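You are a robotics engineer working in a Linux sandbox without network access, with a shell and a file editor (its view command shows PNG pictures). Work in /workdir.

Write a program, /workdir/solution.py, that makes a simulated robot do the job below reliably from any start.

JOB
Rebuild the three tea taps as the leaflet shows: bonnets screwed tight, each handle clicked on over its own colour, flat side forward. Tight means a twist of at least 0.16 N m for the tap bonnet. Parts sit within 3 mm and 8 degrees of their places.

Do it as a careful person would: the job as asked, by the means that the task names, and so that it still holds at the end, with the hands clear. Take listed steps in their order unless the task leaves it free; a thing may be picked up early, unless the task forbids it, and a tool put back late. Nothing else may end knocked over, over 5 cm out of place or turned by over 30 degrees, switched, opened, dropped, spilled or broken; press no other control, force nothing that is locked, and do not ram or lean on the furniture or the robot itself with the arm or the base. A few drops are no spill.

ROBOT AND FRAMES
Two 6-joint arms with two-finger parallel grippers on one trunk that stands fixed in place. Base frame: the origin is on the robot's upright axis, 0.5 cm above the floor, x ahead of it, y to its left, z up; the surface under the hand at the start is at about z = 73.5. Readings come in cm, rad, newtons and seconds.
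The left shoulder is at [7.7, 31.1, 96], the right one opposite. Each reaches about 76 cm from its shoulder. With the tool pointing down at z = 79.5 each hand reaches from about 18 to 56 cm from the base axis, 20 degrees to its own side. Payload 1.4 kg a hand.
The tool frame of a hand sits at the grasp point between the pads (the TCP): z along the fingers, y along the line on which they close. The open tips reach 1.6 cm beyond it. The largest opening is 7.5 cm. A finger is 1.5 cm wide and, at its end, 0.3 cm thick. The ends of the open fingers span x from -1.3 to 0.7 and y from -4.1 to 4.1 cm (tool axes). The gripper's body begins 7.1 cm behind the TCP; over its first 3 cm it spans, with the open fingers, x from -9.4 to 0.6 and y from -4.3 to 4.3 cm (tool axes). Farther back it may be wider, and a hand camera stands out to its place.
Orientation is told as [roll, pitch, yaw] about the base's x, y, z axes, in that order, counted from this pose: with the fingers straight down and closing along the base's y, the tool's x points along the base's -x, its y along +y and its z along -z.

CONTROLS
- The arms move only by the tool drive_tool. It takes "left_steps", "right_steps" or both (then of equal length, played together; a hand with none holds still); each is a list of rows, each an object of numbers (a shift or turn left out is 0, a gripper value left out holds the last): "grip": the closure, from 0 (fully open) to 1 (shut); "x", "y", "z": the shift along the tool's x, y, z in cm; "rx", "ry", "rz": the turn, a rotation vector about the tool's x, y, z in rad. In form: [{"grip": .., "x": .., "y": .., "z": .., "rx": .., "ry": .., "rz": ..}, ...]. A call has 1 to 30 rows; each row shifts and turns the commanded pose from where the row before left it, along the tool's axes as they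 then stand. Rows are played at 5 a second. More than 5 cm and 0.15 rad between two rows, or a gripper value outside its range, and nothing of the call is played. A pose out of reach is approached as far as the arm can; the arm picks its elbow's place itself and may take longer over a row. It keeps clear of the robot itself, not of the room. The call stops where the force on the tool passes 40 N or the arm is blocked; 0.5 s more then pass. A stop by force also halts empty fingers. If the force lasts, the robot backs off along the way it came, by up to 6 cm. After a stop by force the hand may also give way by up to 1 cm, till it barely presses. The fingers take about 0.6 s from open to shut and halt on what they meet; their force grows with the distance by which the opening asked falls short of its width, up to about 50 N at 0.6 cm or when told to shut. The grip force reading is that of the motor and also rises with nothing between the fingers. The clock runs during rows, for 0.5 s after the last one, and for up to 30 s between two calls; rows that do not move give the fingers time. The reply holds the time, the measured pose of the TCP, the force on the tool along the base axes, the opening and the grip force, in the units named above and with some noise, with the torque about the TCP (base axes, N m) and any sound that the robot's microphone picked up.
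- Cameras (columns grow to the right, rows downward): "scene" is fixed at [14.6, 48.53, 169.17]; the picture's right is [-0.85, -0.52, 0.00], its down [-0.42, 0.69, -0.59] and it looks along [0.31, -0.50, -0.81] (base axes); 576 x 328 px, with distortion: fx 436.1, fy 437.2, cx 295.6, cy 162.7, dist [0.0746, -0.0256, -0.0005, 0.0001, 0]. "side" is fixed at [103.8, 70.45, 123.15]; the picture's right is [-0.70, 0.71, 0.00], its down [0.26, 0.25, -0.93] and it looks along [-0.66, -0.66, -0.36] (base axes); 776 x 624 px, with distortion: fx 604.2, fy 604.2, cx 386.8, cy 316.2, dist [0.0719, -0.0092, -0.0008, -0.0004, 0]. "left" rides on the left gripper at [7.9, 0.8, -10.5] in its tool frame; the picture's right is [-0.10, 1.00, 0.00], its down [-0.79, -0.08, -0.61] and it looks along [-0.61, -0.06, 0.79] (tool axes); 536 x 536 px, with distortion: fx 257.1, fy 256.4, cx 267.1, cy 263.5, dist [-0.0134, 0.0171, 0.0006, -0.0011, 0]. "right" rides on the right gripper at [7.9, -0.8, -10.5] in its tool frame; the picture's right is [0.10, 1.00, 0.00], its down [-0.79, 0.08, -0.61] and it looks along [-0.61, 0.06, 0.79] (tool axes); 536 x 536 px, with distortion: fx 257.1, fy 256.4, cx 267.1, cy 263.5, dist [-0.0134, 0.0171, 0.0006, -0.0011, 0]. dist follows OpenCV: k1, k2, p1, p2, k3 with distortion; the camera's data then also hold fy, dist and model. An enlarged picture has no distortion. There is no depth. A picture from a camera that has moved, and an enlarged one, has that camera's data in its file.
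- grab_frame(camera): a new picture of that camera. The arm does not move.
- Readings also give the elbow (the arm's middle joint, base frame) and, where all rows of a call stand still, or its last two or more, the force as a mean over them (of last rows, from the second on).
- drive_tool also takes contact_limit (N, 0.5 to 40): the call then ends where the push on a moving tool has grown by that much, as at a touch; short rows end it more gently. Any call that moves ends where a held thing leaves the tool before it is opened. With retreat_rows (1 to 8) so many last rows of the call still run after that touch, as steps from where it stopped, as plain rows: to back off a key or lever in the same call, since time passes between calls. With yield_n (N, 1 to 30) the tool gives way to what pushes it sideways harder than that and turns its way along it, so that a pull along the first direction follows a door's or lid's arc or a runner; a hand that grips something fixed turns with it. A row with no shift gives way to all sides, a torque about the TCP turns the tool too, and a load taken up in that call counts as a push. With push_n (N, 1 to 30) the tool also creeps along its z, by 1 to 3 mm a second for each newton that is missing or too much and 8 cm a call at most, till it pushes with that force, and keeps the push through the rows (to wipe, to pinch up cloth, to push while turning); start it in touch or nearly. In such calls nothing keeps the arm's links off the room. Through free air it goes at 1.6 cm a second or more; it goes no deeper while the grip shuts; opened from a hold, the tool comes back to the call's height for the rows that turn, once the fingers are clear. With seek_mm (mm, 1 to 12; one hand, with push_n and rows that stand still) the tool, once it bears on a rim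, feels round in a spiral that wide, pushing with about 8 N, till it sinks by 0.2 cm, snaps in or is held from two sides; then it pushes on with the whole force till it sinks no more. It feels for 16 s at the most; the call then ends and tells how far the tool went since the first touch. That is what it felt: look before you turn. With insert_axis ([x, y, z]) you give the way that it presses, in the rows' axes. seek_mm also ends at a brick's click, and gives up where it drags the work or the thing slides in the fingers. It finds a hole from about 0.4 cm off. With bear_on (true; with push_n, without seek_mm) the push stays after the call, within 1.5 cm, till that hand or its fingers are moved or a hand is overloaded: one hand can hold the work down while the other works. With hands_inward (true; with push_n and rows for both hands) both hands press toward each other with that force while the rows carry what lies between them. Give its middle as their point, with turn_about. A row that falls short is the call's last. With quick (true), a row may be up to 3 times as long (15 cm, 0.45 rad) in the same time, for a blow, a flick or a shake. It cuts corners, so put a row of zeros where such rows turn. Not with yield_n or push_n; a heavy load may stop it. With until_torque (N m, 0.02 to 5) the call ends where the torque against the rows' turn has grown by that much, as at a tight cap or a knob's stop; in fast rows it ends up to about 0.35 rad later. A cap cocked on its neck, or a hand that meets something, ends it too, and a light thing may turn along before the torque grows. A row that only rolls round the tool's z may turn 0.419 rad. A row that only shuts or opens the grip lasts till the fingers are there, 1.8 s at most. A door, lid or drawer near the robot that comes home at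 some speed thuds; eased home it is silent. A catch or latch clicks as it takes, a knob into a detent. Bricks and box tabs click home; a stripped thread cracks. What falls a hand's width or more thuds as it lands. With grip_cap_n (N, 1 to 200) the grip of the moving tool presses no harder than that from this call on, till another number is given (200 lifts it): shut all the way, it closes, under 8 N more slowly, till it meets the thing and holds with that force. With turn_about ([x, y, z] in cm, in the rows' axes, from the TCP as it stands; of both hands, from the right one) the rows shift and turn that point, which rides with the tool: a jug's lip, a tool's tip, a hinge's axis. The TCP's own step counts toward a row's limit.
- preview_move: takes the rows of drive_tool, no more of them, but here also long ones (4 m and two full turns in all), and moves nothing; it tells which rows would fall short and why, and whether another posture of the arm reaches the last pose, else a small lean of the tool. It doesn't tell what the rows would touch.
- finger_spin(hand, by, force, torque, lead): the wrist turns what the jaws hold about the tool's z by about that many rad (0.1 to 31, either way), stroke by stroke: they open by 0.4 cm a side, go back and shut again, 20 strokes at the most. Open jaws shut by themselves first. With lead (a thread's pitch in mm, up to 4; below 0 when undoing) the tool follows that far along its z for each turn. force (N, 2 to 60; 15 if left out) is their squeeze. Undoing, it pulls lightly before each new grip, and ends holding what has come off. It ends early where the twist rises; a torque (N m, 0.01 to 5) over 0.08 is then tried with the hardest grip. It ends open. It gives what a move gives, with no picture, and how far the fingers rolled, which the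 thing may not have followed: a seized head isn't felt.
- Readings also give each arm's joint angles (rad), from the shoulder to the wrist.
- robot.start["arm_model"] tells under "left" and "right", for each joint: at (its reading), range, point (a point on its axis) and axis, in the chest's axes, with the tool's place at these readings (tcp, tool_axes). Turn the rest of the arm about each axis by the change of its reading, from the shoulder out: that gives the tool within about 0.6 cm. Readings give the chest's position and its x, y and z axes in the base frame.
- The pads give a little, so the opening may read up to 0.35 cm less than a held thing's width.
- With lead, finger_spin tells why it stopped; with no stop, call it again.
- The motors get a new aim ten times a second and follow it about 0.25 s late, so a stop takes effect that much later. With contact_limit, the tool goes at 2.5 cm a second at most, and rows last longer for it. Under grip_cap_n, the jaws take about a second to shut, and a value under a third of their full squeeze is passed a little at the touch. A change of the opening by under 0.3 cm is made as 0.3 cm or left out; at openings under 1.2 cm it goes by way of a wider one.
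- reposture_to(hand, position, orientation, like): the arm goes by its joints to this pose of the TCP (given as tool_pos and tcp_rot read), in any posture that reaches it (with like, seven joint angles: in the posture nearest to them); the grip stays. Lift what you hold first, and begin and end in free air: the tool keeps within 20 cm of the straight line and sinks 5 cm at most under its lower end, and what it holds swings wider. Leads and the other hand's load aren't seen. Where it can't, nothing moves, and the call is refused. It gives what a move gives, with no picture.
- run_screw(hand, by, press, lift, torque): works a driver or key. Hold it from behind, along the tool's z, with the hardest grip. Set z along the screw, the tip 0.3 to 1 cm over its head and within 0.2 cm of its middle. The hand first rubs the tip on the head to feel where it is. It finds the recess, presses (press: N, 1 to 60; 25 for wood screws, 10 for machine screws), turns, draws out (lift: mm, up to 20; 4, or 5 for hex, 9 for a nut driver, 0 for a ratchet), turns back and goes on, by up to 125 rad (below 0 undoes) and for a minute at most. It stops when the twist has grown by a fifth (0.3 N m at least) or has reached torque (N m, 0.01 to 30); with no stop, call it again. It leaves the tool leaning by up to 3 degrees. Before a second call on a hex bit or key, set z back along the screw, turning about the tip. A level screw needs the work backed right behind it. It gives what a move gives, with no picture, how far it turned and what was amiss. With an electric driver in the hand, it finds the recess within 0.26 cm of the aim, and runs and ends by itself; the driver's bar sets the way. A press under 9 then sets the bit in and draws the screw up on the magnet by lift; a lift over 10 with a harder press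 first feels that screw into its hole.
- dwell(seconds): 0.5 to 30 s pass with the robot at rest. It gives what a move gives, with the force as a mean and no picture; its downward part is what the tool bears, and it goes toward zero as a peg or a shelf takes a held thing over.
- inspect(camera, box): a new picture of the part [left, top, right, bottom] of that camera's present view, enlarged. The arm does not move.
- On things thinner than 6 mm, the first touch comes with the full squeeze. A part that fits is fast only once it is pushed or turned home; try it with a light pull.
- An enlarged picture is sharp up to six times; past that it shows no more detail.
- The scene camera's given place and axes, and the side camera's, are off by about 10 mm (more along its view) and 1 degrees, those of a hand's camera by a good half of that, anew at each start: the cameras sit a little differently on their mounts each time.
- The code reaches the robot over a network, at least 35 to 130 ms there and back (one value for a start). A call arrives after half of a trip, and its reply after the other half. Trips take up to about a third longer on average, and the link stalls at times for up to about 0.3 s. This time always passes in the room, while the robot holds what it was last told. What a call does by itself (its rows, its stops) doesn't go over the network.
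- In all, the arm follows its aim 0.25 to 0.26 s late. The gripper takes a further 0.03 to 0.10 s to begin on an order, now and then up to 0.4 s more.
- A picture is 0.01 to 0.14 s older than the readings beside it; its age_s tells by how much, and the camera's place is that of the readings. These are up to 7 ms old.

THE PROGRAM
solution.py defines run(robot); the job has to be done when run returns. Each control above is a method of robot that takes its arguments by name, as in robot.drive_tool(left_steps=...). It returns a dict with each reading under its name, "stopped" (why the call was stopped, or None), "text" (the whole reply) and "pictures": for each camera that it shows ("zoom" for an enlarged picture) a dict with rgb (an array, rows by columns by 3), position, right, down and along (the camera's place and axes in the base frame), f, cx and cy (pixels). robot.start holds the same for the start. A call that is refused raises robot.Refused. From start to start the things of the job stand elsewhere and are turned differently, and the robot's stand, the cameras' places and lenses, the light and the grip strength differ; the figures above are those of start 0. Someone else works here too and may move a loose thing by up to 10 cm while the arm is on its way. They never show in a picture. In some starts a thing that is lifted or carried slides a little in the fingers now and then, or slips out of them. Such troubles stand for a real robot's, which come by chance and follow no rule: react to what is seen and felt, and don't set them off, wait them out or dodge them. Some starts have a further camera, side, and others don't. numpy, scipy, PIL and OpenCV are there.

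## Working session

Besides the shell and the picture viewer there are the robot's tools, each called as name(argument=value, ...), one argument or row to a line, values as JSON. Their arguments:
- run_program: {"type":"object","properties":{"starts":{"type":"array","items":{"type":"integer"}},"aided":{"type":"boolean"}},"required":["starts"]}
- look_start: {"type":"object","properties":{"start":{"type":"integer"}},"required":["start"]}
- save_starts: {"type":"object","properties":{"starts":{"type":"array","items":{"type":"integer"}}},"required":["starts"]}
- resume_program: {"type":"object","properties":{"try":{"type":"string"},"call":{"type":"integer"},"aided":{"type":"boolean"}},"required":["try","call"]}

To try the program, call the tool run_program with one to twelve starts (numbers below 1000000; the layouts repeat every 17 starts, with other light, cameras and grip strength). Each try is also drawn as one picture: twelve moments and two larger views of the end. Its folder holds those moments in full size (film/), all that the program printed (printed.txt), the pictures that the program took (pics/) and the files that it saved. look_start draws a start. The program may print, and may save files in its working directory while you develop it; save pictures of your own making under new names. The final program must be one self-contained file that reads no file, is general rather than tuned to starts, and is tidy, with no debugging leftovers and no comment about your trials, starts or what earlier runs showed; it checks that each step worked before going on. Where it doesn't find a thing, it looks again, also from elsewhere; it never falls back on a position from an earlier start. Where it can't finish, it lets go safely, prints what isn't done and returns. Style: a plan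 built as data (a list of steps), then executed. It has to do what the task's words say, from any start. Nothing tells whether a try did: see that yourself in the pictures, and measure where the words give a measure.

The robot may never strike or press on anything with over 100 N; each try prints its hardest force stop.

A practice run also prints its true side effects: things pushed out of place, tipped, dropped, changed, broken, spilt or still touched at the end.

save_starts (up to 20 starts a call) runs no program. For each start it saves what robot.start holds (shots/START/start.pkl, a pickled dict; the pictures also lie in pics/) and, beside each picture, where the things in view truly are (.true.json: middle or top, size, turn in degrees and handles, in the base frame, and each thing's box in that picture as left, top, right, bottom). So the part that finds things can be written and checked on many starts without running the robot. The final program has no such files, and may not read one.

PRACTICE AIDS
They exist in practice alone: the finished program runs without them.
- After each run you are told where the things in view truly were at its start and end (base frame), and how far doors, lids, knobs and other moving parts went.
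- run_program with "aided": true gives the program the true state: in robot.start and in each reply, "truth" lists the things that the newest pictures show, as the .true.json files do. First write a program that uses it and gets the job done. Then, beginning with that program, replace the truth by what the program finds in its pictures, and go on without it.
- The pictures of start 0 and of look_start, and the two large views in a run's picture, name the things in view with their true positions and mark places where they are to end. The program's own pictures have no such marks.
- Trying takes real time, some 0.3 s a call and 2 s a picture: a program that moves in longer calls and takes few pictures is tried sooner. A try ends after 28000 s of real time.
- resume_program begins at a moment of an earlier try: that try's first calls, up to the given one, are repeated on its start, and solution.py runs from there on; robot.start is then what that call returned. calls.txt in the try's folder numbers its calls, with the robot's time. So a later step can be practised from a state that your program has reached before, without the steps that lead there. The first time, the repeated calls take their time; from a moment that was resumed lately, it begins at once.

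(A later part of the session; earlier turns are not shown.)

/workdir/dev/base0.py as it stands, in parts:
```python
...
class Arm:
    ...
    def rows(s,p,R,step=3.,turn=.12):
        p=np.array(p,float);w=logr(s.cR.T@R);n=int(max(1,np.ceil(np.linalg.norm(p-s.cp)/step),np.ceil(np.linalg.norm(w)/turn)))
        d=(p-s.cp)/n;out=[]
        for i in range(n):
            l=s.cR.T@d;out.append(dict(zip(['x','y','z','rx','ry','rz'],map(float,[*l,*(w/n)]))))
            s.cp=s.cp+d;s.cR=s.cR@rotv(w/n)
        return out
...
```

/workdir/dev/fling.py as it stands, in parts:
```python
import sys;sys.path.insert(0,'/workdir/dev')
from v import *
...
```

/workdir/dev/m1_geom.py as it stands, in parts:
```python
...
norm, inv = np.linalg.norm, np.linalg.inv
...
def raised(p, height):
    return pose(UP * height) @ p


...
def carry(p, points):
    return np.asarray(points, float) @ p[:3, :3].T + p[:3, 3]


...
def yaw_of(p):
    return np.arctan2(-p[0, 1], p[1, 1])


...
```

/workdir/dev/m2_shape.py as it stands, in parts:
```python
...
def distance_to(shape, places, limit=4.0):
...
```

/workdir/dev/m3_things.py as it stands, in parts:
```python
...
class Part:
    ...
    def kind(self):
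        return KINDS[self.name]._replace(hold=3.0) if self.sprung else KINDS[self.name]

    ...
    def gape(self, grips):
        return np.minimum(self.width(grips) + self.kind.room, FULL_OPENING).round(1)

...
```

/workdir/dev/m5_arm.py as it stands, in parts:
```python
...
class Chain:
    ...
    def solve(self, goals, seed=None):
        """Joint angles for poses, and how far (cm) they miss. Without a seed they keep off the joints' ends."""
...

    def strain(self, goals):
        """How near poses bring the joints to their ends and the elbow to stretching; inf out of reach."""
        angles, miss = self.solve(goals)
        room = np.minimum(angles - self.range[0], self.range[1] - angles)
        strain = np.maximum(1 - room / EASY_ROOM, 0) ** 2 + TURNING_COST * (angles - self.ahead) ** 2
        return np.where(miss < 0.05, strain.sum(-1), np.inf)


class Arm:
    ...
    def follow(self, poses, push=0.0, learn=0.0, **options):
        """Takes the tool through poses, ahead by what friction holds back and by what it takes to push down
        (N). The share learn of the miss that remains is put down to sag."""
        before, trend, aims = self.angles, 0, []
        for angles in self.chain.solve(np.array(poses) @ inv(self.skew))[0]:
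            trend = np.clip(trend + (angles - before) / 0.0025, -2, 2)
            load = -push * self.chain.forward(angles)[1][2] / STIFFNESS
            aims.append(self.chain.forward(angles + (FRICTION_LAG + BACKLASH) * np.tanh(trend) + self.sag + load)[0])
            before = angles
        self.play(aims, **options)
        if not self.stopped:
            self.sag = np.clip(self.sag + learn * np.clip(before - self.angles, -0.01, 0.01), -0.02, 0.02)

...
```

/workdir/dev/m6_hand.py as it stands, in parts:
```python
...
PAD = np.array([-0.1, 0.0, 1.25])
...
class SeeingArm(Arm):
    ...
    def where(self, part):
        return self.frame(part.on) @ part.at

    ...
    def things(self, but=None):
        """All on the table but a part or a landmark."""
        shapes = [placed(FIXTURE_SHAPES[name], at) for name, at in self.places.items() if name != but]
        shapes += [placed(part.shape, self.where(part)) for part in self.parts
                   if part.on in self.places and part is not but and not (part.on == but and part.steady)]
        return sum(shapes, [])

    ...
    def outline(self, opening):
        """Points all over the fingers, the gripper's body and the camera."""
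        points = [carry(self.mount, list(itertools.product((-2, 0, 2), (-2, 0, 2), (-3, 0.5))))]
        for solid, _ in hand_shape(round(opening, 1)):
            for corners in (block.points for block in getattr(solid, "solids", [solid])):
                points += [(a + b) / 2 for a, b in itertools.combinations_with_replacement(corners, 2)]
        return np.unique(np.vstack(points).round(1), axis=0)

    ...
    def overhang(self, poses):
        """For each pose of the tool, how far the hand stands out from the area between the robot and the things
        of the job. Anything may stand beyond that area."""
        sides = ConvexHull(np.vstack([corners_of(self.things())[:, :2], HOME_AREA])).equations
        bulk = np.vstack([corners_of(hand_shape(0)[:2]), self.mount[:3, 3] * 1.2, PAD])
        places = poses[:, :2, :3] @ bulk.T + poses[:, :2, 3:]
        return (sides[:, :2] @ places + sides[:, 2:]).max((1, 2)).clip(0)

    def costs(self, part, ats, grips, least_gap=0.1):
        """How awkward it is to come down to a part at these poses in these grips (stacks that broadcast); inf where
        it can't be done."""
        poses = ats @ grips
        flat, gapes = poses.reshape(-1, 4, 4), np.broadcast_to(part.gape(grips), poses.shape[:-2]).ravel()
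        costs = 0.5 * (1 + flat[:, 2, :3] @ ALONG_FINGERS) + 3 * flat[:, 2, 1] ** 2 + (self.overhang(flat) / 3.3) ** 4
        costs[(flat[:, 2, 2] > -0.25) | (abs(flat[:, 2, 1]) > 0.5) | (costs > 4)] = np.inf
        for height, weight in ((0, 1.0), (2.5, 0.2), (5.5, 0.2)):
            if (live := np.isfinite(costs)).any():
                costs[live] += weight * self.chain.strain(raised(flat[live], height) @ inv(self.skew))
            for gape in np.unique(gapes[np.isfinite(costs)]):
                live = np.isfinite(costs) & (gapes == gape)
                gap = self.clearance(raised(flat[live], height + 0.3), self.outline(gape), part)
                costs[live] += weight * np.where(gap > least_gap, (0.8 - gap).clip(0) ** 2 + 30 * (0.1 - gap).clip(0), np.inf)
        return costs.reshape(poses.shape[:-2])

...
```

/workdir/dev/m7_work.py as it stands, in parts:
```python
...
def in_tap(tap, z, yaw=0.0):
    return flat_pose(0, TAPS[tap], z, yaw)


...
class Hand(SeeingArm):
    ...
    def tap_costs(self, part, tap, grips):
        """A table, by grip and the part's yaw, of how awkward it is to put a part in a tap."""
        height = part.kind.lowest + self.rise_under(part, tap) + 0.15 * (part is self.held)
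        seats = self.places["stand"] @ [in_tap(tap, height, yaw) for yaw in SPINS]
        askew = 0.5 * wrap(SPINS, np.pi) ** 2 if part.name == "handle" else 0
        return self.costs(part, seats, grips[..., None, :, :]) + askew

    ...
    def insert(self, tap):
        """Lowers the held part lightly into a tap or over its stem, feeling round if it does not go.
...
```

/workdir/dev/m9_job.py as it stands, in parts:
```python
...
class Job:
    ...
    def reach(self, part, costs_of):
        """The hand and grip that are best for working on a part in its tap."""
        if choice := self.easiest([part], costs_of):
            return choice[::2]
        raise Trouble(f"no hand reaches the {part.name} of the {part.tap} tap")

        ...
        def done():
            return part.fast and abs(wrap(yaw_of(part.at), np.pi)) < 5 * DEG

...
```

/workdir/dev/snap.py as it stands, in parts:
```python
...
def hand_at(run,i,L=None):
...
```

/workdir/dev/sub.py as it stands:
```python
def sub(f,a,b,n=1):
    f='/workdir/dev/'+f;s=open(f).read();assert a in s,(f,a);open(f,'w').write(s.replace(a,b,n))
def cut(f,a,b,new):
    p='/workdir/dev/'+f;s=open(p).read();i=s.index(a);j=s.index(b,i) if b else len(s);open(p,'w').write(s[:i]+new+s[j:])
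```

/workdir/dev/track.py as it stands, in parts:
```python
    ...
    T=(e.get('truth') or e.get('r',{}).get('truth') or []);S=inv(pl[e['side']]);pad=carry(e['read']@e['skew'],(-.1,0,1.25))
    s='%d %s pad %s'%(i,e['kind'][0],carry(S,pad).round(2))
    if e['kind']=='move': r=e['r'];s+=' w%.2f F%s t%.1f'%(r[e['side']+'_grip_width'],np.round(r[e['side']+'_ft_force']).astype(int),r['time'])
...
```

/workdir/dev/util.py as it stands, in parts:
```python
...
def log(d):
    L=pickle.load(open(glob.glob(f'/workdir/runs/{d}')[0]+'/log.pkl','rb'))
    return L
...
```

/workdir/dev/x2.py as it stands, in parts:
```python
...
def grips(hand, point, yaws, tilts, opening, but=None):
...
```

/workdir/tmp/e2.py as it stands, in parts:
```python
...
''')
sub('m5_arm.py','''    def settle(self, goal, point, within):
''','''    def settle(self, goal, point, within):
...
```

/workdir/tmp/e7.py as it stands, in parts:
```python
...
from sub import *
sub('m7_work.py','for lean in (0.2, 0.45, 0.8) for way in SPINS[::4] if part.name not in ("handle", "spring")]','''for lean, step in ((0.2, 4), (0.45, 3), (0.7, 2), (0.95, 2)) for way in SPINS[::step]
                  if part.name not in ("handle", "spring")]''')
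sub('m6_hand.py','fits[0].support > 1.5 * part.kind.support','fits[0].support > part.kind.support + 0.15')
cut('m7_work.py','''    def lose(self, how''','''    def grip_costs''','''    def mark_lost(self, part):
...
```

View /workdir/tmp/a.png

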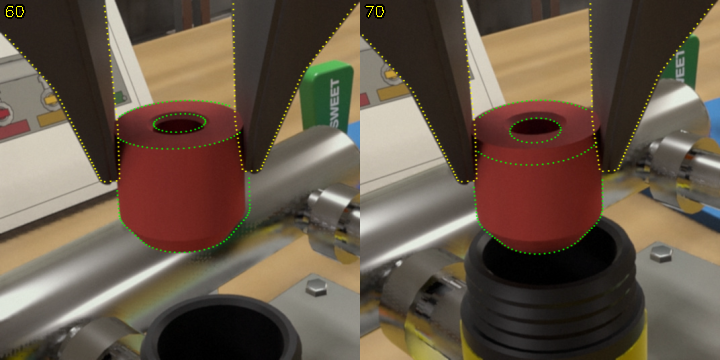

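```bash
cd /workdir && cat > tmp/t.py <<'E'
import sys,glob,time;sys.path.insert(0,'dev')
from snap import *
for run,i,tap in (('027_start211',91,'yellow'),('027_start211',110,'yellow'),('026_start206',70,'yellow')):
    L=util.log(run);job,h,e=hand_at(run,i,L);part=h.held
    for at in (part.at,inv(h.tool)@e['fits'][0][1]):
        part.at=at;g=inv(at)
        seat=h.places['stand']@in_tap(tap,part.kind.lowest+.15,yaw_of(inv(h.places['stand'])@h.where(part)))
        P=raised(seat@g,.3);pts=h.outline(part.gape(g));W=carry(P,pts);d=distance_to(h.things(part),W)-0.05 * norm((pts - PAD) * (1, 0, 1), axis=1)
        print(run,'pad',carry(g,PAD),'min cost',h.tap_costs(part,tap,g).min().round(2),'gap',d.min().round(2),pts[d.argmin()],carry(inv(h.places['stand']),W[d.argmin()]))
E
OMP_NUM_THREADS=1 python3 tmp/t.py; grep -n "def distance" -A14 dev/m2_shape.py | head -70
```

```text
027_start211 pad [-0.046 -0.047  1.822] min cost 0.14 gap 0.9 [ 0.6 -1.9  1.6] [-1.77  -0.84  10.521]
027_start211 pad [-0.029 -0.028  1.81 ] min cost 0.14 gap 0.89 [ 0.6 -1.9  1.6] [-1.753 -0.861 10.506]
027_start211 pad [0.033 0.046 1.731] min cost inf gap 0.87 [0.6 1.9 1.6] [ 1.122  1.604 10.49 ]
027_start211 pad [0.004 0.011 1.758] min cost inf gap 0.91 [0.6 1.9 1.6] [ 1.088  1.644 10.525]
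026_start206 pad [0.019 0.03  1.858] min cost 0.24 gap 0.88 [ 0.6 -1.9  1.6] [-1.488 -1.188 10.525]
026_start206 pad [-0.182  0.009  2.097] min cost inf gap 1.19 [ 0.6 -1.9  1.6] [-1.724 -1.018 10.823]
86:    def distance(self, places):
87-        flat = np.c_[norm(places[:, :2], axis=1), places[:, 2]]
88-        offset, way = flat[:, None] - self.profile[:-1], np.diff(self.profile, axis=0)
89-        share = np.clip((offset * way).sum(2) / (way ** 2).sum(1), 0, 1)
90-        inside = flat[:, 0] < np.interp(flat[:, 1], self.profile[1:-1, 1], self.profile[1:-1, 0], 0, 0)
91-        return norm(offset - share[..., None] * way, axis=2).min(1) * np.where(inside, -1, 1)
92-
93-    def corners(self):
94-        angle = np.arange(16) * np.pi / 8
95-        return np.array([(r * np.cos(a), r * np.sin(a), z) for r, z in self.profile[1:-1] for a in angle])
96-
97-
98-class Coil(Lathe):
99-    """A wire wound round z. climb: (turns, z) along it. It hides things as a full cylinder would."""
100-
--
142:    def distance(self, places):
143-        return (places @ self.faces[:, :3].T + self.faces[:, 3]).max(1)
144-
145-    def corners(self):
146-        return self.points
147-
148-
149-class Union:
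150-    """Solids of one colour, of which only the common outline shows."""
151-
152-    def __init__(self, *solids):
153-        self.solids, self.tint = solids, solids[0].tint
154-
155-    def edges(self, eye, step):
156-        out = []
--
167:    def distance(self, places):
168-        return distance_to(shape_of(*self.solids), places)
169-
170-    def corners(self):
171-        return np.vstack([solid.corners() for solid in self.solids])
172-
173-
174-def box(xs, ys, zs, tint=None):
175-    return Block(list(itertools.product(xs, ys, zs)), tint)
176-
177-
178-def placed(shape, at):
179-    """A shape is a list of (solid, pose); this gives it in the frame in which it stands at `at`."""
180-    return [(solid, at @ p) for solid, p in shape]
181-
--
202:def distance_to(shape, places, limit=4.0):
203-    out = np.full(len(places), limit)
204-    for solid, p in shape:
205-        middle, radius = ball_round(solid)
206-        near = np.flatnonzero(((places - carry(p, middle)) ** 2).sum(1) < (radius + limit) ** 2)
207-        if len(near):
208-            out[near] = np.minimum(out[near], solid.distance(carry(inv(p), places[near])))
209-    return out
210-
211-
212-def corners_of(shape):
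213-    return np.vstack([np.empty((0, 3))] + [carry(p, solid.corners()) for solid, p in shape])
214-
215-
216-def edges_of(shape, eye, pitch, others=()):
```

```bash
cd /workdir && cat > tmp/t.py <<'E'
import sys,glob,time;sys.path.insert(0,'dev')
from snap import *
for run,i,tap in (('027_start211',91,'yellow'),('027_start211',110,'yellow'),('026_start206',70,'yellow')):
    L=util.log(run);job,h,e=hand_at(run,i,L);part=h.held
    for at in (inv(h.tool)@e['fits'][0][1],):
        part.at=at;g=inv(at)
        seat=h.places['stand']@in_tap(tap,part.kind.lowest+.15,yaw_of(inv(h.places['stand'])@h.where(part)))
        P=(seat@g)[None];print(P[0],h.overhang(P),[h.chain.strain(raised(P,z)@inv(h.skew)) for z in (0,2.5,5.5)],[h.chain.solve(raised(P,z)@inv(h.skew)) for z in (0,5.5)])
E
OMP_NUM_THREADS=1 python3 tmp/t.py
```

```text
[[-0.624  0.7    0.348 52.341]
 [ 0.615  0.714 -0.335  1.987]
 [-0.482  0.005 -0.876 84.655]
 [ 0.     0.     0.     1.   ]] [0.] [array([0.093]), array([0.103]), array([0.131])] [(array([[ 0.535,  0.878,  1.125,  0.668,  1.484, -0.215]]), array([0.])), (array([[ 0.535,  0.851,  0.955,  0.866,  1.484, -0.215]]), array([0.]))]
[[-0.678  0.697  0.233 52.437]
 [ 0.655  0.717 -0.24   1.879]
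 [-0.334 -0.01  -0.942 84.818]
 [ 0.     0.     0.     1.   ]] [0.] [array([0.351]), array([0.58]), array([inf])] [(array([[ 0.544,  1.135,  0.601,  1.098,  1.513, -0.213]]), array([0.002])), (array([[ 0.544,  1.264,  0.235,  1.425,  1.513, -0.213]]), array([0.547]))]
[[-0.663  0.677  0.319 50.559]
 [ 0.612  0.736 -0.29  -5.899]
 [-0.431  0.004 -0.902 85.671]
 [ 0.     0.     0.     1.   ]] [0.] [array([0.439]), array([inf]), array([inf])] [(array([[ 0.673,  1.153,  0.553,  1.007,  1.539, -0.06 ]]), array([0.001])), (array([[ 0.673,  1.298,  0.235,  1.343,  1.539, -0.06 ]]), array([0.691]))]
```

```bash
cd /workdir && cat > tmp/e.py <<'E'
import sys;sys.path.insert(0,'/workdir/dev')
from sub import *
sub('m5_arm.py','''    def strain(self, goals):
        """How near poses bring the joints to their ends and the elbow to stretching; inf out of reach."""''','''    def strain(self, goals, slack):
        """How near poses bring the joints to their ends and the elbow to stretching; inf out of reach by slack (cm)."""''')
sub('m5_arm.py','np.where(miss < 0.05, strain.sum(-1), np.inf)','np.where(miss < slack, strain.sum(-1) + miss, np.inf)')
sub('m6_hand.py','''least_gap=0.1):
        """How awkward it is to come down to a part at these poses in these grips (stacks that broadcast); inf where
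        it can't be done."""''','''least_gap=0.1, straight=2.5):
        """How awkward it is to come down to a part at these poses in these grips (stacks that broadcast), the last
        centimetres straight; inf where it can't be done."""''')
sub('m6_hand.py','for height, weight in ((0, 1.0), (2.5, 0.2), (5.5, 0.2)):','for height, weight, slack in ((0, 1.0, 0.05), (straight, 0.2, 0.05), (5.5, 0.2, 1.2)):')
sub('m6_hand.py','@ inv(self.skew))\n            for gape','@ inv(self.skew), slack)\n            for gape')
sub('m7_work.py','return self.costs(part, seats, grips[..., None, :, :]) + askew','return self.costs(part, seats, grips[..., None, :, :], straight=part.kind.clear + 0.5 - part.kind.lowest) + askew')
E
python3 tmp/e.py && python3 dev/build.py dev; grep -B4 "spring has turned" runs/02[67]*/out.txt | grep -v "look\|servo" | cut -c6-200; cat dev/fling.py
```

```text
026_start205/out.txt-      ease [0.05 0.03 0.34] 0.13
026_start205/out.txt-      ease [0.06 0.04 0.19] 0.13
026_start205/out.txt-      ease [0.04 0.04 0.12] 0.18
026_start205/out.txt-   examine 404 spring left 0.44 260 moved [ 0.02 -0.02 -0.02] [-6.45 -4.7  -0.07] alt 0 
026_start205/out.txt:TROUBLE 404 the spring has turned in the fingers

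026_start211/out.txt-      ease [0.08 0.01 0.16] 0.27
026_start211/out.txt-      ease [ 0.09 -0.02  0.12] 0.28
026_start211/out.txt-      ease [0.08 0.01 0.09] 0.28
026_start211/out.txt-   examine 414 spring left 0.41 260 moved [-0.05  0.02  0.01] [ 3.6   5.2  -0.02] alt 0 
026_start211/out.txt:TROUBLE 414 the spring has turned in the fingers

027_start200/out.txt-      ease [ 0.25 -0.1   0.39] 0.79
027_start200/out.txt-      ease [ 0.15 -0.04  0.31] 0.51
027_start200/out.txt-      ease [0.02 0.03 0.14] 0.22
027_start200/out.txt-   examine 489 spring left 0.32 133 moved [-0.19  0.13  0.07] [11.67 15.82 -0.5 ] alt 4 TRUE [51.2, -3.7, 83.9] tilt 7 yaw -115.0 d [ 0.6 -0.8 -0.1]
027_start200/out.txt:TROUBLE 489 the spring has turned in the fingers

027_start200/out.txt-   examine 515 spring left 0.45 114 moved [0.08 0.01 0.02] [-1.55 -2.17  0.08] alt 0 TRUE [51.3, -3.6, 84.7] tilt 7 yaw -124.0 d [ 0.7 -1.  -0.2]
027_start200/out.txt-      ease [0.03 0.07 0.05] 0.06
027_start200/out.txt-   examine 519 spring left 0.36 30 moved [-0.1   0.12 -0.11] [ 7.84  6.92 -0.42] alt 3 TRUE [51.3, -3.6, 83.9] tilt 5 yaw -124.0 d [ 0.6 -0.8 -0.3]
027_start200/out.txt:TROUBLE 519 the spring has turned in the fingers

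027_start205/out.txt-      ease [ 0.18 -0.06  0.36] 0.44
027_start205/out.txt-      ease [ 0.17 -0.05  0.4 ] 0.22
027_start205/out.txt-      ease [ 0.01  0.08 -0.08] 0.09
027_start205/out.txt-   examine 552 spring left 0.27 43 moved [-0.09  0.11  0.06] [17.86 15.25  0.1 ] alt 4 TRUE [50.5, -8.1, 83.9] tilt 14 yaw -98.0 d [ 0.5 -0.5  0.1]
027_start205/out.txt:TROUBLE 552 the spring has turned in the fingers

027_start208/out.txt-      ease [0.12 0.01 0.22] 0.53
027_start208/out.txt-      ease [-0.07  0.09 -0.12] 0.22
027_start208/out.txt-      ease [-0.02 -0.03  0.07] 0.02
027_start208/out.txt-   examine 412 spring left 0.28 78 moved [-0.23  0.17 -0.18] [ 8.41 18.   -0.03] alt 4 TRUE [49.9, 13.9, 83.9] tilt 0 yaw -114.0 d [-0.2 -0.6  0.6]
027_start208/out.txt:TROUBLE 412 the spring has turned in the fingers
import sys;sys.path.insert(0,'/workdir/dev')
from v import *
import collections
C=collections.defaultdict(lambda:[0,0])
for d in sorted(glob.glob('/workdir/runs/'+sys.argv[1])):
    L=log(d.split('/')[-1])
    def tr(e,n,spot):
        T=[t for t in (e.get('truth') or e.get('r',{}).get('truth') or []) if n in t['name'] and norm(spot-t['centre'])<4.5]
        return T[0] if T else None
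    prev=None;pw=0
    for i,e in enumerate(L):
        if e['kind']!='move': continue
        w=e['r'][e['side']+'_grip_width']
        if prev is not None and prev['side']==e['side'] and 1.35<pw<1.56 and w>1.58:
            pad=carry(prev['read']@prev['skew'],(-.1,0,1.25))
            a,b=tr(prev,'stem',pad),tr(prev,'spring',pad)
            if a and b:
                x,y=tr(e,'stem',pad),tr(e,'spring',pad);dz=b['centre'][2]-a['centre'][2]+.3
                c=C[int(np.digitize(dz,[.15,.35,.65])),min(b['tilt'],3),int(np.digitize(a['tilt'],[.5,1.5]))];c[0]+=not(x and y and x['tilt']<12);c[1]+=1
        prev,pw=e,w
for dz in range(4): print(['<=.1','.2-.3','.4-.6','>.6'][dz],' | '.join('spring t%d: '%t+' '.join('%d/%d'%tuple(C[dz,t,s]) for s in range(3)) for t in range(4)))
```

```bash
cd /workdir && python3 dev/build.py x8.py
```

```text
(no output)
```

run_program(
  starts=[200,205,206,207,208,211],
  aided=true,
)

```text
start 200: the program ran to its end; ended at 737 s after 652 calls; force stops 0; side effects: none; picture: runs/029_start200/film.png
truly, at the start (base frame, cm): rubber seat plug middle [47.9, 24.7, 75.3], turned -61.0 degrees; white stem middle [53.2, 27.6, 75.9], turned -61.0 degrees; steel spring middle [58.4, 30.6, 75.3], turned -61.0 degrees; rubber seat plug middle [50.6, 19.9, 75.3], turned -61.0 degrees; white stem middle [55.8, 22.8, 75.9], turned -61.0 degrees; steel spring middle [61.1, 25.8, 75.3], turned -61.0 degrees; rubber seat plug middle [53.3, 15.1, 75.3], turned -61.0 degrees; white stem middle [58.5, 18.0, 75.9], turned -61.0 degrees; steel spring middle [63.8, 21.0, 75.3], turned -61.0 degrees; tap bonnet middle [52.0, -22.4, 75.4], turned -89.0 degrees; red tap handle middle [61.7, -27.7, 77.1], turned -89.0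 degrees; tap bonnet middle [52.2, -27.9, 75.4], turned -89.0 degrees; yellow tap handle middle [61.8, -33.2, 77.1], turned -89.0 degrees; tap bonnet middle [52.3, -33.4, 75.4], turned -89.0 degrees; green tap handle middle [61.5, -22.2, 77.1], turned -89.0 degrees; kitchen roll middle [62.3, 45.3, 84.6], turned -91.0 degrees
truly, at the end (base frame, cm): rubber seat plug middle [52.2, 5.0, 81.1], turned -56.0 degrees; white stem middle [51.8, -4.4, 83.7], turned -107.0 degrees; steel spring middle [51.8, -4.3, 83.4], turned -122.0 degrees; rubber seat plug middle [51.9, -4.4, 81.1], turned -73.0 degrees; white stem middle [51.8, -14.0, 83.7], turned -103.0 degrees; steel spring middle [52.1, 4.9, 83.4], turned -120.0 degrees; rubber seat plug middle [51.8, -14.0, 81.1], turned -91.0 degrees; white stem middle [52.1, 5.0, 83.7], turned -80.0 degrees; steel spring middle [22.4, 19.4, 73.9], turned -5.0 degrees; tap bonnet middle [52.0, -22.4, 75.4], turned -89.0 degrees; red tap handle middle [61.7, -27.7, 77.1], turned -89.0 degrees; tap bonnet middle [52.2, -27.9, 75.4], turned -89.0 degrees; yellow tap handle middle [61.8, -33.2, 77.1], turned -89.0 degrees; tap bonnet middle [52.3, -33.4, 75.4], turned -89.0 degrees; green tap handle middle [61.5, -22.2, 77.1], turned -89.0 degrees; kitchen roll middle [62.3, 45.3, 84.6], turned -91.0 degrees

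start 205: the program ran to its end; ended at 1122 s after 1195 calls; force stops 0; side effects: none; picture: runs/029_start205/film.png
truly, at the start (base frame, cm): rubber seat plug middle [46.1, 24.6, 75.6], turned -95.0 degrees; white stem middle [52.1, 24.1, 76.3], turned -95.0 degrees; steel spring middle [58.0, 23.5, 75.6], turned -95.0 degrees; rubber seat plug middle [45.6, 19.2, 75.6], turned -95.0 degrees; white stem middle [51.5, 18.6, 76.3], turned -95.0 degrees; steel spring middle [57.5, 18.0, 75.6], turned -95.0 degrees; rubber seat plug middle [45.0, 13.7, 75.6], turned -95.0 degrees; white stem middle [51.0, 13.1, 76.3], turned -95.0 degrees; steel spring middle [57.0, 12.6, 75.6], turned -95.0 degrees; tap bonnet middle [39.4, -31.0, 75.7], turned -115.0 degrees; red tap handle middle [45.7, -40.0, 77.4], turned -115.0 degrees; tap bonnet middle [37.1, -36.0, 75.7], turned -115.0 degrees; yellow tap handle middle [43.3, -45.0, 77.4], turned -115.0 degrees; tap bonnet middle [34.7, -41.0, 75.7], turned -115.0 degrees; green tap handle middle [48.0, -35.0, 77.4], turned -115.0 degrees; blue peg board middle [41.6, -38.1, 74.3], turned -115.0 degrees
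truly, at the end (base frame, cm): rubber seat plug middle [50.8, -8.4, 81.5], turned -125.0 degrees; white stem middle [50.8, -8.5, 84.1], turned -126.0 degrees; steel spring middle [50.9, -8.5, 83.8], turned -84.0 degrees; rubber seat plug middle [52.0, 0.9, 81.5], turned -115.0 degrees; white stem middle [52.0, 0.9, 84.1], turned -170.0 degrees; steel spring middle [52.0, 0.9, 83.8], turned -114.0 degrees; rubber seat plug middle [49.6, -17.9, 81.6], turned -134.0 degrees; white stem middle [50.1, -20.0, 74.7], turned 167.0 degrees; steel spring middle [50.1, -20.0, 74.7], turned -160.0 degrees; tap bonnet middle [39.4, -31.0, 75.7], turned -115.0 degrees; red tap handle middle [45.7, -40.0, 77.4], turned -115.0 degrees; tap bonnet middle [37.1, -36.0, 75.7], turned -115.0 degrees; yellow tap handle middle [43.3, -45.0, 77.4], turned -115.0 degrees; tap bonnet middle [34.7, -41.0, 75.7], turned -115.0 degrees; green tap handle middle [48.0, -35.0, 77.4], turned -115.0 degrees; blue peg board middle [41.6, -38.1, 74.3], turned -115.0 degrees

start 206: the program ran to its end; ended at 1878 s after 1773 calls; force stops 0; side effects: none; picture: runs/029_start206/film.png
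truly, at the start (base frame, cm): rubber seat plug middle [45.9, 28.8, 75.8], turned -92.0 degrees; white stem middle [51.9, 28.6, 76.5], turned -92.0 degrees; steel spring middle [57.9, 28.5, 75.8], turned -92.0 degrees; rubber seat plug middle [45.7, 23.3, 75.8], turned -92.0 degrees; white stem middle [51.7, 23.1, 76.5], turned -92.0 degrees; steel spring middle [57.7, 23.0, 75.8], turned -92.0 degrees; rubber seat plug middle [45.6, 17.8, 75.8], turned -92.0 degrees; white stem middle [51.6, 17.6, 76.5], turned -92.0 degrees; steel spring middle [57.6, 17.5, 75.8], turned -92.0 degrees; tap bonnet middle [54.0, -26.3, 75.9], turned -103.0 degrees; red tap handle middle [62.0, -33.8, 77.6], turned -103.0 degrees; tap bonnet middle [52.7, -31.6, 75.9], turned -103.0 degrees; yellow tap handle middle [60.7, -39.1, 77.6], turned -103.0 degrees; tap bonnet middle [51.5, -37.0, 75.9], turned -103.0 degrees; green tap handle middle [63.2, -28.4, 77.6], turned -103.0 degrees; kitchen roll middle [62.8, 43.0, 85.1], turned -93.0 degrees
truly, at the end (base frame, cm): rubber seat plug middle [50.8, -6.5, 81.6], turned 157.0 degrees; white stem middle [48.2, -15.8, 74.9], turned 32.0 degrees; steel spring middle [51.0, -6.4, 83.6], turned -141.0 degrees; rubber seat plug middle [51.3, 3.1, 81.6], turned -109.0 degrees; white stem middle [42.9, 5.8, 74.4], turned -69.0 degrees; steel spring middle [35.1, 3.1, 74.4], turned 20.0 degrees; rubber seat plug middle [50.4, -16.0, 81.7], turned -131.0 degrees; white stem middle [50.8, -21.7, 74.4], turned 93.0 degrees; steel spring middle [51.4, 3.0, 83.6], turned -97.0 degrees; tap bonnet middle [54.0, -26.3, 75.9], turned -103.0 degrees; red tap handle middle [62.0, -33.8, 77.6], turned -103.0 degrees; tap bonnet middle [52.7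, -31.6, 75.9], turned -103.0 degrees; yellow tap handle middle [60.7, -39.1, 77.6], turned -103.0 degrees; tap bonnet middle [51.5, -37.0, 75.9], turned -103.0 degrees; green tap handle middle [63.2, -28.4, 77.6], turned -103.0 degrees; blue drain board middle [51.7, 23.1, 74.2], turned -92.0 degrees

start 207: the program ran to its end; ended at 1919 s after 2084 calls; force stops 1, the hardest at 40 N; side effects: none; picture: runs/029_start207/film.png
truly, at the start (base frame, cm): rubber seat plug middle [42.5, 34.7, 76.6], turned -90.0 degrees; white stem middle [48.5, 34.7, 77.3], turned -90.0 degrees; steel spring middle [54.5, 34.7, 76.6], turned -90.0 degrees; rubber seat plug middle [42.5, 29.2, 76.6], turned -90.0 degrees; white stem middle [48.5, 29.2, 77.3], turned -90.0 degrees; steel spring middle [54.5, 29.2, 76.6], turned -90.0 degrees; rubber seat plug middle [42.5, 23.7, 76.6], turned -90.0 degrees; white stem middle [48.5, 23.7, 77.3], turned -90.0 degrees; steel spring middle [54.5, 23.7, 76.6], turned -90.0 degrees; tap bonnet middle [55.1, -22.3, 76.7], turned -52.0 degrees; red tap handle middle [66.0, -20.8, 78.4], turned -52.0 degrees; tap bonnet middle [58.5, -26.6, 76.7], turned -52.0 degrees; yellow tap handle middle [69.3, -25.1, 78.4], turned -52.0 degrees; tap bonnet middle [61.9, -31.0, 76.7], turned -52.0 degrees; green tap handle middle [62.6, -16.5, 78.4], turned -52.0 degrees; kitchen roll middle [53.5, 54.5, 85.9], turned -83.0 degrees
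truly, at the end (base frame, cm): rubber seat plug middle [51.3, -5.8, 82.5], turned -162.0 degrees; white stem middle [45.3, -9.0, 75.5], turned -62.0 degrees; steel spring middle [50.1, 3.6, 84.8], turned -104.0 degrees; rubber seat plug middle [50.1, 3.7, 82.5], turned -123.0 degrees; white stem middle [50.1, 3.7, 85.1], turned -161.0 degrees; steel spring middle [41.6, 13.8, 75.2], turned -115.0 degrees; rubber seat plug middle [49.0, 13.1, 82.4], turned -73.0 degrees; white stem middle [40.9, 14.1, 75.2], turned -141.0 degrees; steel spring middle [46.1, -8.6, 75.5], turned 74.0 degrees; tap bonnet middle [50.1, 3.7, 85.4], turned -16.0 degrees; red tap handle middle [66.0, -20.8, 78.4], turned -52.0 degrees; tap bonnet middle [58.5, -26.6, 76.7], turned -52.0 degrees; yellow tap handle middle [69.3, -25.1, 78.4], turned -52.0 degrees; tap bonnet middle [61.9, -31.0, 76.7], turned -52.0 degrees; green tap handle middle [62.6, -16.5, 78.4], turned -52.0 degrees; blue drain board middle [48.5, 29.2, 75.0], turned -90.0 degrees

start 208: the program ran to its end; ended at 924 s after 877 calls; force stops 0; side effects: none; picture: runs/029_start208/film.png
truly, at the start (base frame, cm): rubber seat plug middle [44.4, 37.3, 75.6], turned -79.0 degrees; white stem middle [50.3, 38.4, 76.3], turned -79.0 degrees; steel spring middle [56.2, 39.6, 75.6], turned -79.0 degrees; rubber seat plug middle [45.5, 31.9, 75.6], turned -79.0 degrees; white stem middle [51.3, 33.0, 76.3], turned -79.0 degrees; steel spring middle [57.2, 34.2, 75.6], turned -79.0 degrees; rubber seat plug middle [46.5, 26.5, 75.6], turned -79.0 degrees; white stem middle [52.4, 27.6, 76.3], turned -79.0 degrees; steel spring middle [58.3, 28.8, 75.6], turned -79.0 degrees; tap bonnet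 middle [43.3, -18.2, 75.7], turned -71.0 degrees; red tap handle middle [54.0, -20.3, 77.4], turned -71.0 degrees; tap bonnet middle [45.1, -23.4, 75.7], turned -71.0 degrees; yellow tap handle middle [55.9, -25.5, 77.4], turned -71.0 degrees; tap bonnet middle [46.9, -28.6, 75.7], turned -71.0 degrees; green tap handle middle [52.2, -15.1, 77.4], turned -71.0 degrees; kitchen roll middle [54.7, 55.2, 84.9], turned -83.0 degrees
truly, at the end (base frame, cm): rubber seat plug middle [49.9, 13.9, 81.5], turned -114.0 degrees; white stem middle [51.5, 17.2, 74.7], turned -162.0 degrees; steel spring middle [56.2, 39.6, 75.6], turned -79.0 degrees; rubber seat plug middle [51.0, 4.5, 81.4], turned -114.0 degrees; white stem middle [51.0, 4.5, 84.1], turned -123.0 degrees; steel spring middle [62.2, -1.5, 74.2], turned 6.0 degrees; rubber seat plug middle [52.0, -4.9, 81.4], turned -105.0 degrees; white stem middle [52.0, -4.9, 84.1], turned -124.0 degrees; steel spring middle [53.2, -5.8, 75.2], turned -65.0 degrees; tap bonnet middle [43.3, -18.2, 75.7], turned -71.0 degrees; red tap handle middle [54.0, -20.3, 77.4], turned -71.0 degrees; tap bonnet middle [45.1, -23.4, 75.7], turned -71.0 degrees; yellow tap handle middle [55.9, -25.5, 77.4], turned -71.0 degrees; tap bonnet middle [46.9, -28.6, 75.7], turned -71.0 degrees; green tap handle middle [52.2, -15.1, 77.4], turned -71.0 degrees; blue drain board middle [51.3, 33.0, 74.0], turned -79.0 degrees

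start 211: the program ran to its end; ended at 1701 s after 1871 calls; force stops 0; side effects: tap stem0 on the floor; picture: runs/029_start211/film.png
truly, at the start (base frame, cm): rubber seat plug middle [34.0, 33.2, 75.2], turned -86.0 degrees; white stem middle [39.9, 33.7, 75.9], turned -86.0 degrees; steel spring middle [45.9, 34.1, 75.2], turned -86.0 degrees; rubber seat plug middle [34.4, 27.7, 75.2], turned -86.0 degrees; white stem middle [40.3, 28.2, 75.9], turned -86.0 degrees; steel spring middle [46.3, 28.6, 75.2], turned -86.0 degrees; rubber seat plug middle [34.8, 22.2, 75.2], turned -86.0 degrees; white stem middle [40.7, 22.7, 75.9], turned -86.0 degrees; steel spring middle [46.7, 23.1, 75.2], turned -86.0 degrees; tap bonnet middle [51.5, -17.7, 75.3], turned -82.0 degrees; red tap handle middle [61.7, -21.8, 77.0], turned -82.0 degrees; tap bonnet middle [52.3, -23.1, 75.3], turned -82.0 degrees; yellow tap handle middle [62.5, -27.2, 77.0], turned -82.0 degrees; tap bonnet middle [53.1, -28.6, 75.3], turned -82.0 degrees; green tap handle middle [60.9, -16.3, 77.0], turned -82.0 degrees; blue drain board middle [40.3, 28.2, 73.6], turned -86.0 degrees
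truly, at the end (base frame, cm): rubber seat plug middle [52.6, 1.6, 81.1], turned 161.0 degrees; white stem middle [168.7, -154.1, -0.2], turned -66.0 degrees; steel spring middle [53.3, -7.8, 83.3], turned -110.0 degrees; rubber seat plug middle [51.8, 11.0, 81.0], turned -122.0 degrees; white stem middle [37.6, 2.1, 73.8], turned -30.0 degrees; steel spring middle [52.7, 1.6, 83.1], turned -137.0 degrees; rubber seat plug middle [53.3, -7.9, 81.0], turned -123.0 degrees; white stem middle [53.4, -7.8, 83.7], turned -70.0 degrees; steel spring middle [51.8, 11.1, 83.0], turned -90.0 degrees; tap bonnet middle [51.5, -17.7, 75.3], turned -82.0 degrees; red tap handle middle [61.7, -21.8, 77.0], turned -82.0 degrees; tap bonnet middle [52.3, -23.1, 75.3], turned -82.0 degrees; yellow tap handle middle [62.5, -27.2, 77.0], turned -82.0 degrees; tap bonnet middle [53.3, -7.9, 84.0], turned -73.0 degrees; green tap handle middle [60.9, -16.3, 77.0], turned -82.0 degrees; blue drain board middle [40.3, 28.2, 73.6], turned -86.0 degrees
```

```bash
cd /workdir && python3 dev/build.py dev; for d in runs/029*; do echo "== $d"; awk '/^CYC/{printf "%s%s:%s ", substr($2,1,1),$3,substr($4,1,1)} /^TROUBLE/{printf "\n  [%s]\n", $0}' $d/out.txt; echo; done; OMP_NUM_THREADS=1 python3 dev/fling.py '029*'
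```

```text
== runs/029_start200

  [TROUBLE 94 the plug is not where it was]
r0:T r1:T 
  [TROUBLE 496 the fingers missed the spring]
r2:F y0:T 
  [TROUBLE 604 the fingers missed the spring]
y1:F 
  [TROUBLE 630 the spring slipped out of the fingers]
g0:F 
== runs/029_start205
r0:T r1:T r2:T r3:T r4:T r5:T 
  [TROUBLE 777 the fingers missed the spring]
r6:F y0:T y1:T y2:T y3:T y4:T y5:T 
  [TROUBLE 1103 the fingers missed the spring]
y6:F 
  [TROUBLE 1174 a part did not stay in the green tap]
g0:F 
== runs/029_start206

  [TROUBLE 61 the plug is not where it was]

  [TROUBLE 115 the plug is askew in the yellow tap]
r0:T r1:T r2:T r3:T r4:T 
  [TROUBLE 809 the spring has moved in the fingers]
r5:T 
  [TROUBLE 876 the spring has turned in the fingers]
r6:T r7:T r8:T r9:F y0:T y1:T y2:T y3:T y4:T y5:T y6:T y7:T y8:F 
  [TROUBLE 1567 the spring has turned in the fingers]
g0:T g1:T g2:T g3:T 
  [TROUBLE 1753 a part did not stay in the green tap]
g4:F 
== runs/029_start207
r0:T r1:T r2:T r3:T 
  [TROUBLE 646 the spring has turned in the fingers]
r4:T r5:T r6:T 
  [TROUBLE 805 the spring has moved in the fingers]
r7:T 
  [TROUBLE 882 a part did not stay in the red tap]
r8:F y0:T y1:T y2:T y3:T y4:T y5:T y6:T y7:T y8:T y9:T y10:T y11:T g0:T g1:T g2:T g3:T g4:T 
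  [TROUBLE 2062 a part did not stay in the green tap]
g5:F 
== runs/029_start208
r0:T r1:T r2:T r3:T 
  [TROUBLE 594 the spring has turned in the fingers]
r4:T r5:T r6:T r7:T 
  [TROUBLE 777 a part did not stay in the red tap]
r8:F 
  [TROUBLE 826 the fingers missed the spring]
y0:F 
  [TROUBLE 855 the spring slipped out of the fingers]
g0:F 
== runs/029_start211
r0:T r1:T 
  [TROUBLE 516 a part did not stay in the red tap]
r2:F y0:T y1:T y2:T y3:T y4:T y5:T y6:T y7:T y8:F g0:T g1:T g2:T g3:T g4:T g5:T g6:T g7:T g8:T g9:T g10:T g11:T 
<=.1 spring t0: 0/16 0/3 0/1 | spring t1: 0/36 0/11 0/4 | spring t2: 0/5 0/2 1/1 | spring t3: 0/1 0/0 0/0
.2-.3 spring t0: 0/0 0/1 0/0 | spring t1: 0/1 0/0 1/1 | spring t2: 0/1 0/0 1/2 | spring t3: 0/1 0/0 0/1
.4-.6 spring t0: 0/0 0/0 0/0 | spring t1: 0/0 0/0 0/0 | spring t2: 0/0 0/0 1/1 | spring t3: 0/0 0/0 0/0
>.6 spring t0: 0/0 0/0 0/0 | spring t1: 0/0 0/0 0/0 | spring t2: 0/0 0/0 1/1 | spring t3: 0/0 0/0 0/0
```

```bash
cd /workdir && cat > dev/when.py <<'E'
"""when.py GLOB [n]: the calls before a stem left its tap"""
import sys;sys.path.insert(0,'/workdir/dev')
from v import *
n=int(sys.argv[2]) if len(sys.argv)>2 else 7
for d in sorted(glob.glob('/workdir/runs/'+sys.argv[1])):
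    L=log(d.split('/')[-1]);pl={};rows=[];state=None
    for i,e in enumerate(L):
        if e['kind']=='pic' and 'stand' in e['places']: pl[e['side']]=e['places']['stand']
        if e['side'] not in pl: continue
        T=(e.get('truth') or e.get('r',{}).get('truth') or []);S=inv(pl[e['side']]);pad=carry(e['read']@e['skew'],(-.1,0,1.25));p=carry(S,pad)
        ty=round(p[1]/9.5)*9.5
        if abs(p[0])>1.5 or abs(p[1]-ty)>1.5 or not 9<p[2]<20 or not T: state=None;continue
        g=lambda n:next((t for t in T if n in t['name'] and norm((pad-t['centre'])[:2])<2.5 and carry(S,t['centre'])[2]>8),None)
        a,b=g('stem'),g('spring')
        s='%d %s pad %s'%(i,e['kind'][0],(p-(0,ty,0)).round(2))
        if e['kind']=='move': r=e['r'];s+=' w%.2f'%r[e['side']+'_grip_width']
        for t in (a,b):
            if t: s+=' | %s %s t%s y%d'%(t['name'].split()[-1][:3],np.array(t['centre']),t['tilt'],t['yaw'])
        if e['kind']=='move':rows.append(re.sub(' +',' ',s))
        ok=bool(a and a['tilt']<15)
        if state and not ok and e['kind']=='move': print('==',d[-12:]);print('\n'.join(rows[-n:]))
        if e['kind']=='move':state=ok
E
OMP_NUM_THREADS=1 python3 dev/when.py '029*' 7
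```

```text
== 029_start205
1162 m pad [ 0.14 -0.21 11.42] w1.44 | ste [ 49.7 -18. 84.1] t0 y-126 | spr [ 49.7 -18. 84.5] t3 y-128
1163 m pad [ 0.17 -0.23 11.14] w1.44 | ste [ 49.7 -18. 84.1] t3 y-126 | spr [ 49.7 -18.1 84.3] t3 y-128
1164 m pad [ 0. -0.05 11.05] w1.44 | ste [ 49.6 -17.9 84.1] t2 y-125 | spr [ 49.5 -17.9 84.1] t3 y-128
1165 m pad [ 0.21 -0.24 11.14] w1.44 | ste [ 49.7 -18.1 84.1] t4 y-126 | spr [ 49.7 -18.1 84.3] t3 y-128
1166 m pad [ 0.03 -0.09 11.11] w1.47 | ste [ 49.5 -17.9 84.2] t3 y-123 | spr [ 49.6 -17.8 84.2] t3 y-129
1167 m pad [ 0.14 -0.13 10.82] w1.44 | ste [ 49.6 -18. 84.1] t3 y-123 | spr [ 49.7 -18. 84. ] t2 y-129
1170 m pad [ 0.02 -0.09 10.52] w2.85
== 029_start206
981 m pad [ 0.01 -0.09 12.93] w2.95 | ste [51.3 3. 84.3] t0 y-130 | spr [51.4 3. 83.9] t0 y-104
984 m pad [ 0.02 -0.04 10.92] w2.95 | ste [51.3 3. 84.3] t0 y-130 | spr [51.4 3. 83.9] t0 y-104
986 m pad [-0.01 -0.03 10.94] w2.95 | ste [51.3 3. 84.3] t0 y-130 | spr [51.4 3. 83.9] t0 y-104
987 m pad [-0.02 -0.01 10.96] w1.46 | ste [51.3 3. 84.2] t0 y-130 | spr [51.4 3. 83.9] t1 y-104
988 m pad [-0.02 -0.01 10.96] w1.46 | ste [51.3 3. 84.2] t0 y-130 | spr [51.4 3. 83.9] t1 y-104
989 m pad [-0.2 0.08 13.75] w1.46 | ste [51.3 3. 84.3] t1 y-130 | spr [51.2 3.1 86.6] t1 y-104
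990 m pad [ 0.06 0.04 17.69] w1.46 | spr [51.4 3. 90.6] t2 y-97
== 029_start206
1484 m pad [ 0.2 0.12 14.63] w1.46 | ste [50.8 -6.5 84.3] t0 y-169 | spr [51.2 -6.3 88.2] t1 y-142
1487 m pad [ 0.2 0.12 14.52] w1.46 | ste [50.8 -6.5 84.3] t0 y-169 | spr [51.2 -6.3 88. ] t1 y-141
1488 m pad [ 0.18 0.11 14.19] w1.46 | ste [50.8 -6.5 84.3] t0 y-169 | spr [51.2 -6.3 87.7] t1 y-142
1489 m pad [ 0.33 0.19 14.11] w1.46 | ste [50.8 -6.5 84.3] t0 y-169 | spr [51.3 -6.2 87.7] t1 y-141
1490 m pad [ 0.45 0.26 14.01] w1.46 | ste [50.8 -6.5 84.3] t0 y-169 | spr [51.4 -6.1 87.6] t1 y-141
1491 m pad [ 0.79 0.45 14.01] w1.46 | ste [50.8 -6.5 84.3] t0 y-168 | spr [51.8 -6. 87.6] t1 y-141
1492 m pad [-0.57 -0.31 12.72] w1.46 | ste [49.7 -6.9 84.5] t36 y-170 | spr [50.4 -6.7 86.3] t4 y-141
== 029_start206
1739 m pad [ 0.15 -0.02 11.92] w1.46 | ste [ 50.5 -16.1 84.3] t2 y-122 | spr [ 50.6 -16. 85. ] t1 y-108
1740 m pad [ 0.18 -0.01 11.68] w1.46 | ste [ 50.5 -16.1 84.3] t2 y-122 | spr [ 50.6 -16. 84.8] t1 y-108
1743 m pad [-0.05 -0. 11.19] w1.46 | ste [ 50.5 -16. 84.3] t1 y-122 | spr [ 50.4 -16. 84.3] t1 y-109
1744 m pad [ 0.12 0.07 11.26] w1.46 | ste [ 50.5 -16. 84.3] t2 y-123 | spr [ 50.5 -15.9 84.4] t2 y-109
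1745 m pad [-0. 0.03 11.24] w1.46 | ste [ 50.5 -16. 84.3] t2 y-123 | spr [ 50.4 -16. 84.4] t2 y-109
1746 m pad [ 0.07 0.04 10.9 ] w1.46 | ste [ 50.5 -16. 84.3] t2 y-123 | spr [ 50.5 -15.9 84.1] t2 y-108
1749 m pad [ 0.03 -0.01 10.78] w2.86
== 029_start207
870 m pad [-0.15 0.02 10.97] w1.45 | ste [48.9 13.1 85.1] t0 y-120 | spr [48.8 13.2 85.1] t0 y-123
871 m pad [ 0.22 -0.17 10.89] w1.45 | ste [49.2 13. 85.1] t2 y-119 | spr [49.2 13. 85.1] t1 y-123
872 m pad [-0.22 0.05 10.97] w1.45 | ste [48.8 13.1 85.1] t2 y-120 | spr [48.7 13.2 85.1] t0 y-123
873 m pad [ 0.14 -0.13 10.79] w1.45 | ste [49. 13.1 85.1] t0 y-120 | spr [49.1 13. 85. ] t1 y-123
874 m pad [-0.11 -0.01 10.94] w1.48 | ste [49. 13.1 85.1] t1 y-75 | spr [49.1 13. 85.3] t2 y-116
875 m pad [ 0.01 -0.07 10.77] w1.48 | ste [49.2 13. 85.1] t3 y-76 | spr [49.2 13. 85.2] t2 y-116
878 m pad [-0.07 -0.02 10.67] w2.87
== 029_start207
2050 m pad [-0.24 -0.01 10.67] w1.50 | ste [51.4 -5.6 85.2] t2 y7 | spr [51.3 -5.6 85.8] t2 y99
2051 m pad [-0.15 -0.03 10.45] w1.50 | ste [51.3 -5.6 85.2] t4 y8 | spr [51.4 -5.6 85.5] t2 y99
2052 m pad [-0.24 -0.11 10.52] w1.50 | ste [51.3 -5.6 85.2] t2 y8 | spr [51.3 -5.7 85.6] t2 y99
2053 m pad [-0.01 -0.03 10.54] w1.50 | ste [51.4 -5.6 85.2] t5 y7 | spr [51.5 -5.6 85.6] t2 y99
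2054 m pad [-0.26 -0.13 10.71] w1.50 | ste [51.3 -5.6 85.2] t2 y7 | spr [51.3 -5.7 85.7] t2 y99
2055 m pad [ 0.1 0.01 10.75] w1.50 | ste [51.5 -5.6 85.2] t4 y5 | spr [51.6 -5.6 85.8] t2 y99
2058 m pad [ 0.1 -0.02 10.79] w2.89
== 029_start208
763 m pad [-0.05 0. 12.4 ] w1.46 | ste [49.9 13.9 84.1] t1 y-125 | spr [49.9 13.9 85.5] t1 y-135
764 m pad [ 0.08 -0.05 12.29] w1.46 | ste [50. 13.9 84.1] t3 y-125 | spr [50. 13.9 85.4] t1 y-135
765 m pad [-0.07 0.01 11.86] w1.46 | ste [50. 13.9 84.1] t2 y-125 | spr [49.9 13.9 85. ] t1 y-135
766 m pad [ 0.03 -0.01 11.7 ] w1.46 | ste [50. 13.9 84.1] t2 y-125 | spr [49.9 13.9 84.8] t1 y-135
769 m pad [-0.06 0.05 11.13] w1.46 | ste [49.9 13.9 84.2] t1 y-125 | spr [49.8 14. 84.2] t1 y-135
770 m pad [-0.01 0.02 10.88] w1.46 | ste [50. 13.9 84.1] t2 y-125 | spr [49.9 13.9 84. ] t1 y-135
773 m pad [-0. 0.02 10.97] w2.95
== 029_start211
470 m pad [-0.04 -0.05 10.86] w2.94 | ste [51.7 11.1 83.7] t0 y-116 | spr [51.7 11.1 83.3] t0 y-94
472 m pad [-0.05 -0.05 10.89] w2.94 | ste [51.7 11.1 83.7] t0 y-116 | spr [51.7 11.1 83.3] t0 y-94
473 m pad [-0.04 -0.06 10.9 ] w1.46 | ste [51.7 11.1 83.6] t0 y-116 | spr [51.7 11. 83.3] t0 y-94
474 m pad [-0.04 -0.06 10.9 ] w1.46 | ste [51.7 11.1 83.6] t0 y-116 | spr [51.7 11. 83.3] t0 y-94
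475 m pad [-0.16 0.01 13.61] w1.46 | ste [51.6 11.1 83.7] t0 y-119 | spr [51.5 11.1 86. ] t0 y-94
476 m pad [-0.11 -0.05 17.46] w1.46 | ste [51.6 11. 83.9] t12 y-139 | spr [51.5 11. 89.9] t4 y-91
479 m pad [ 0.12 0. 14.95] w1.46 | spr [51.8 11.1 87.5] t0 y-90
== 029_start211
952 m pad [ 0. -0.03 11.14] w2.86 | ste [52.5 1.6 83.7] t0 y-117 | spr [52.6 1.6 83.3] t0 y-132
953 m pad [-0.06 0.01 10.91] w2.86 | ste [52.5 1.6 83.7] t0 y-117 | spr [52.6 1.6 83.3] t0 y-132
955 m pad [-0.1 0.03 10.95] w2.86 | ste [52.5 1.6 83.7] t0 y-117 | spr [52.6 1.6 83.3] t0 y-132
956 m pad [-0.09 0.03 10.94] w1.46 | ste [52.5 1.6 83.7] t0 y-117 | spr [52.5 1.6 83.3] t0 y-132
957 m pad [-0.09 0.03 10.94] w1.46 | ste [52.5 1.6 83.7] t0 y-117 | spr [52.5 1.6 83.3] t0 y-132
958 m pad [-0.2 0.1 13.5] w1.46 | ste [52.5 1.6 83.7] t0 y-117 | spr [52.4 1.7 85.8] t1 y-132
959 m pad [-0.08 -0.05 17.26] w1.46 | spr [52.6 1.5 89.6] t2 y-136
```

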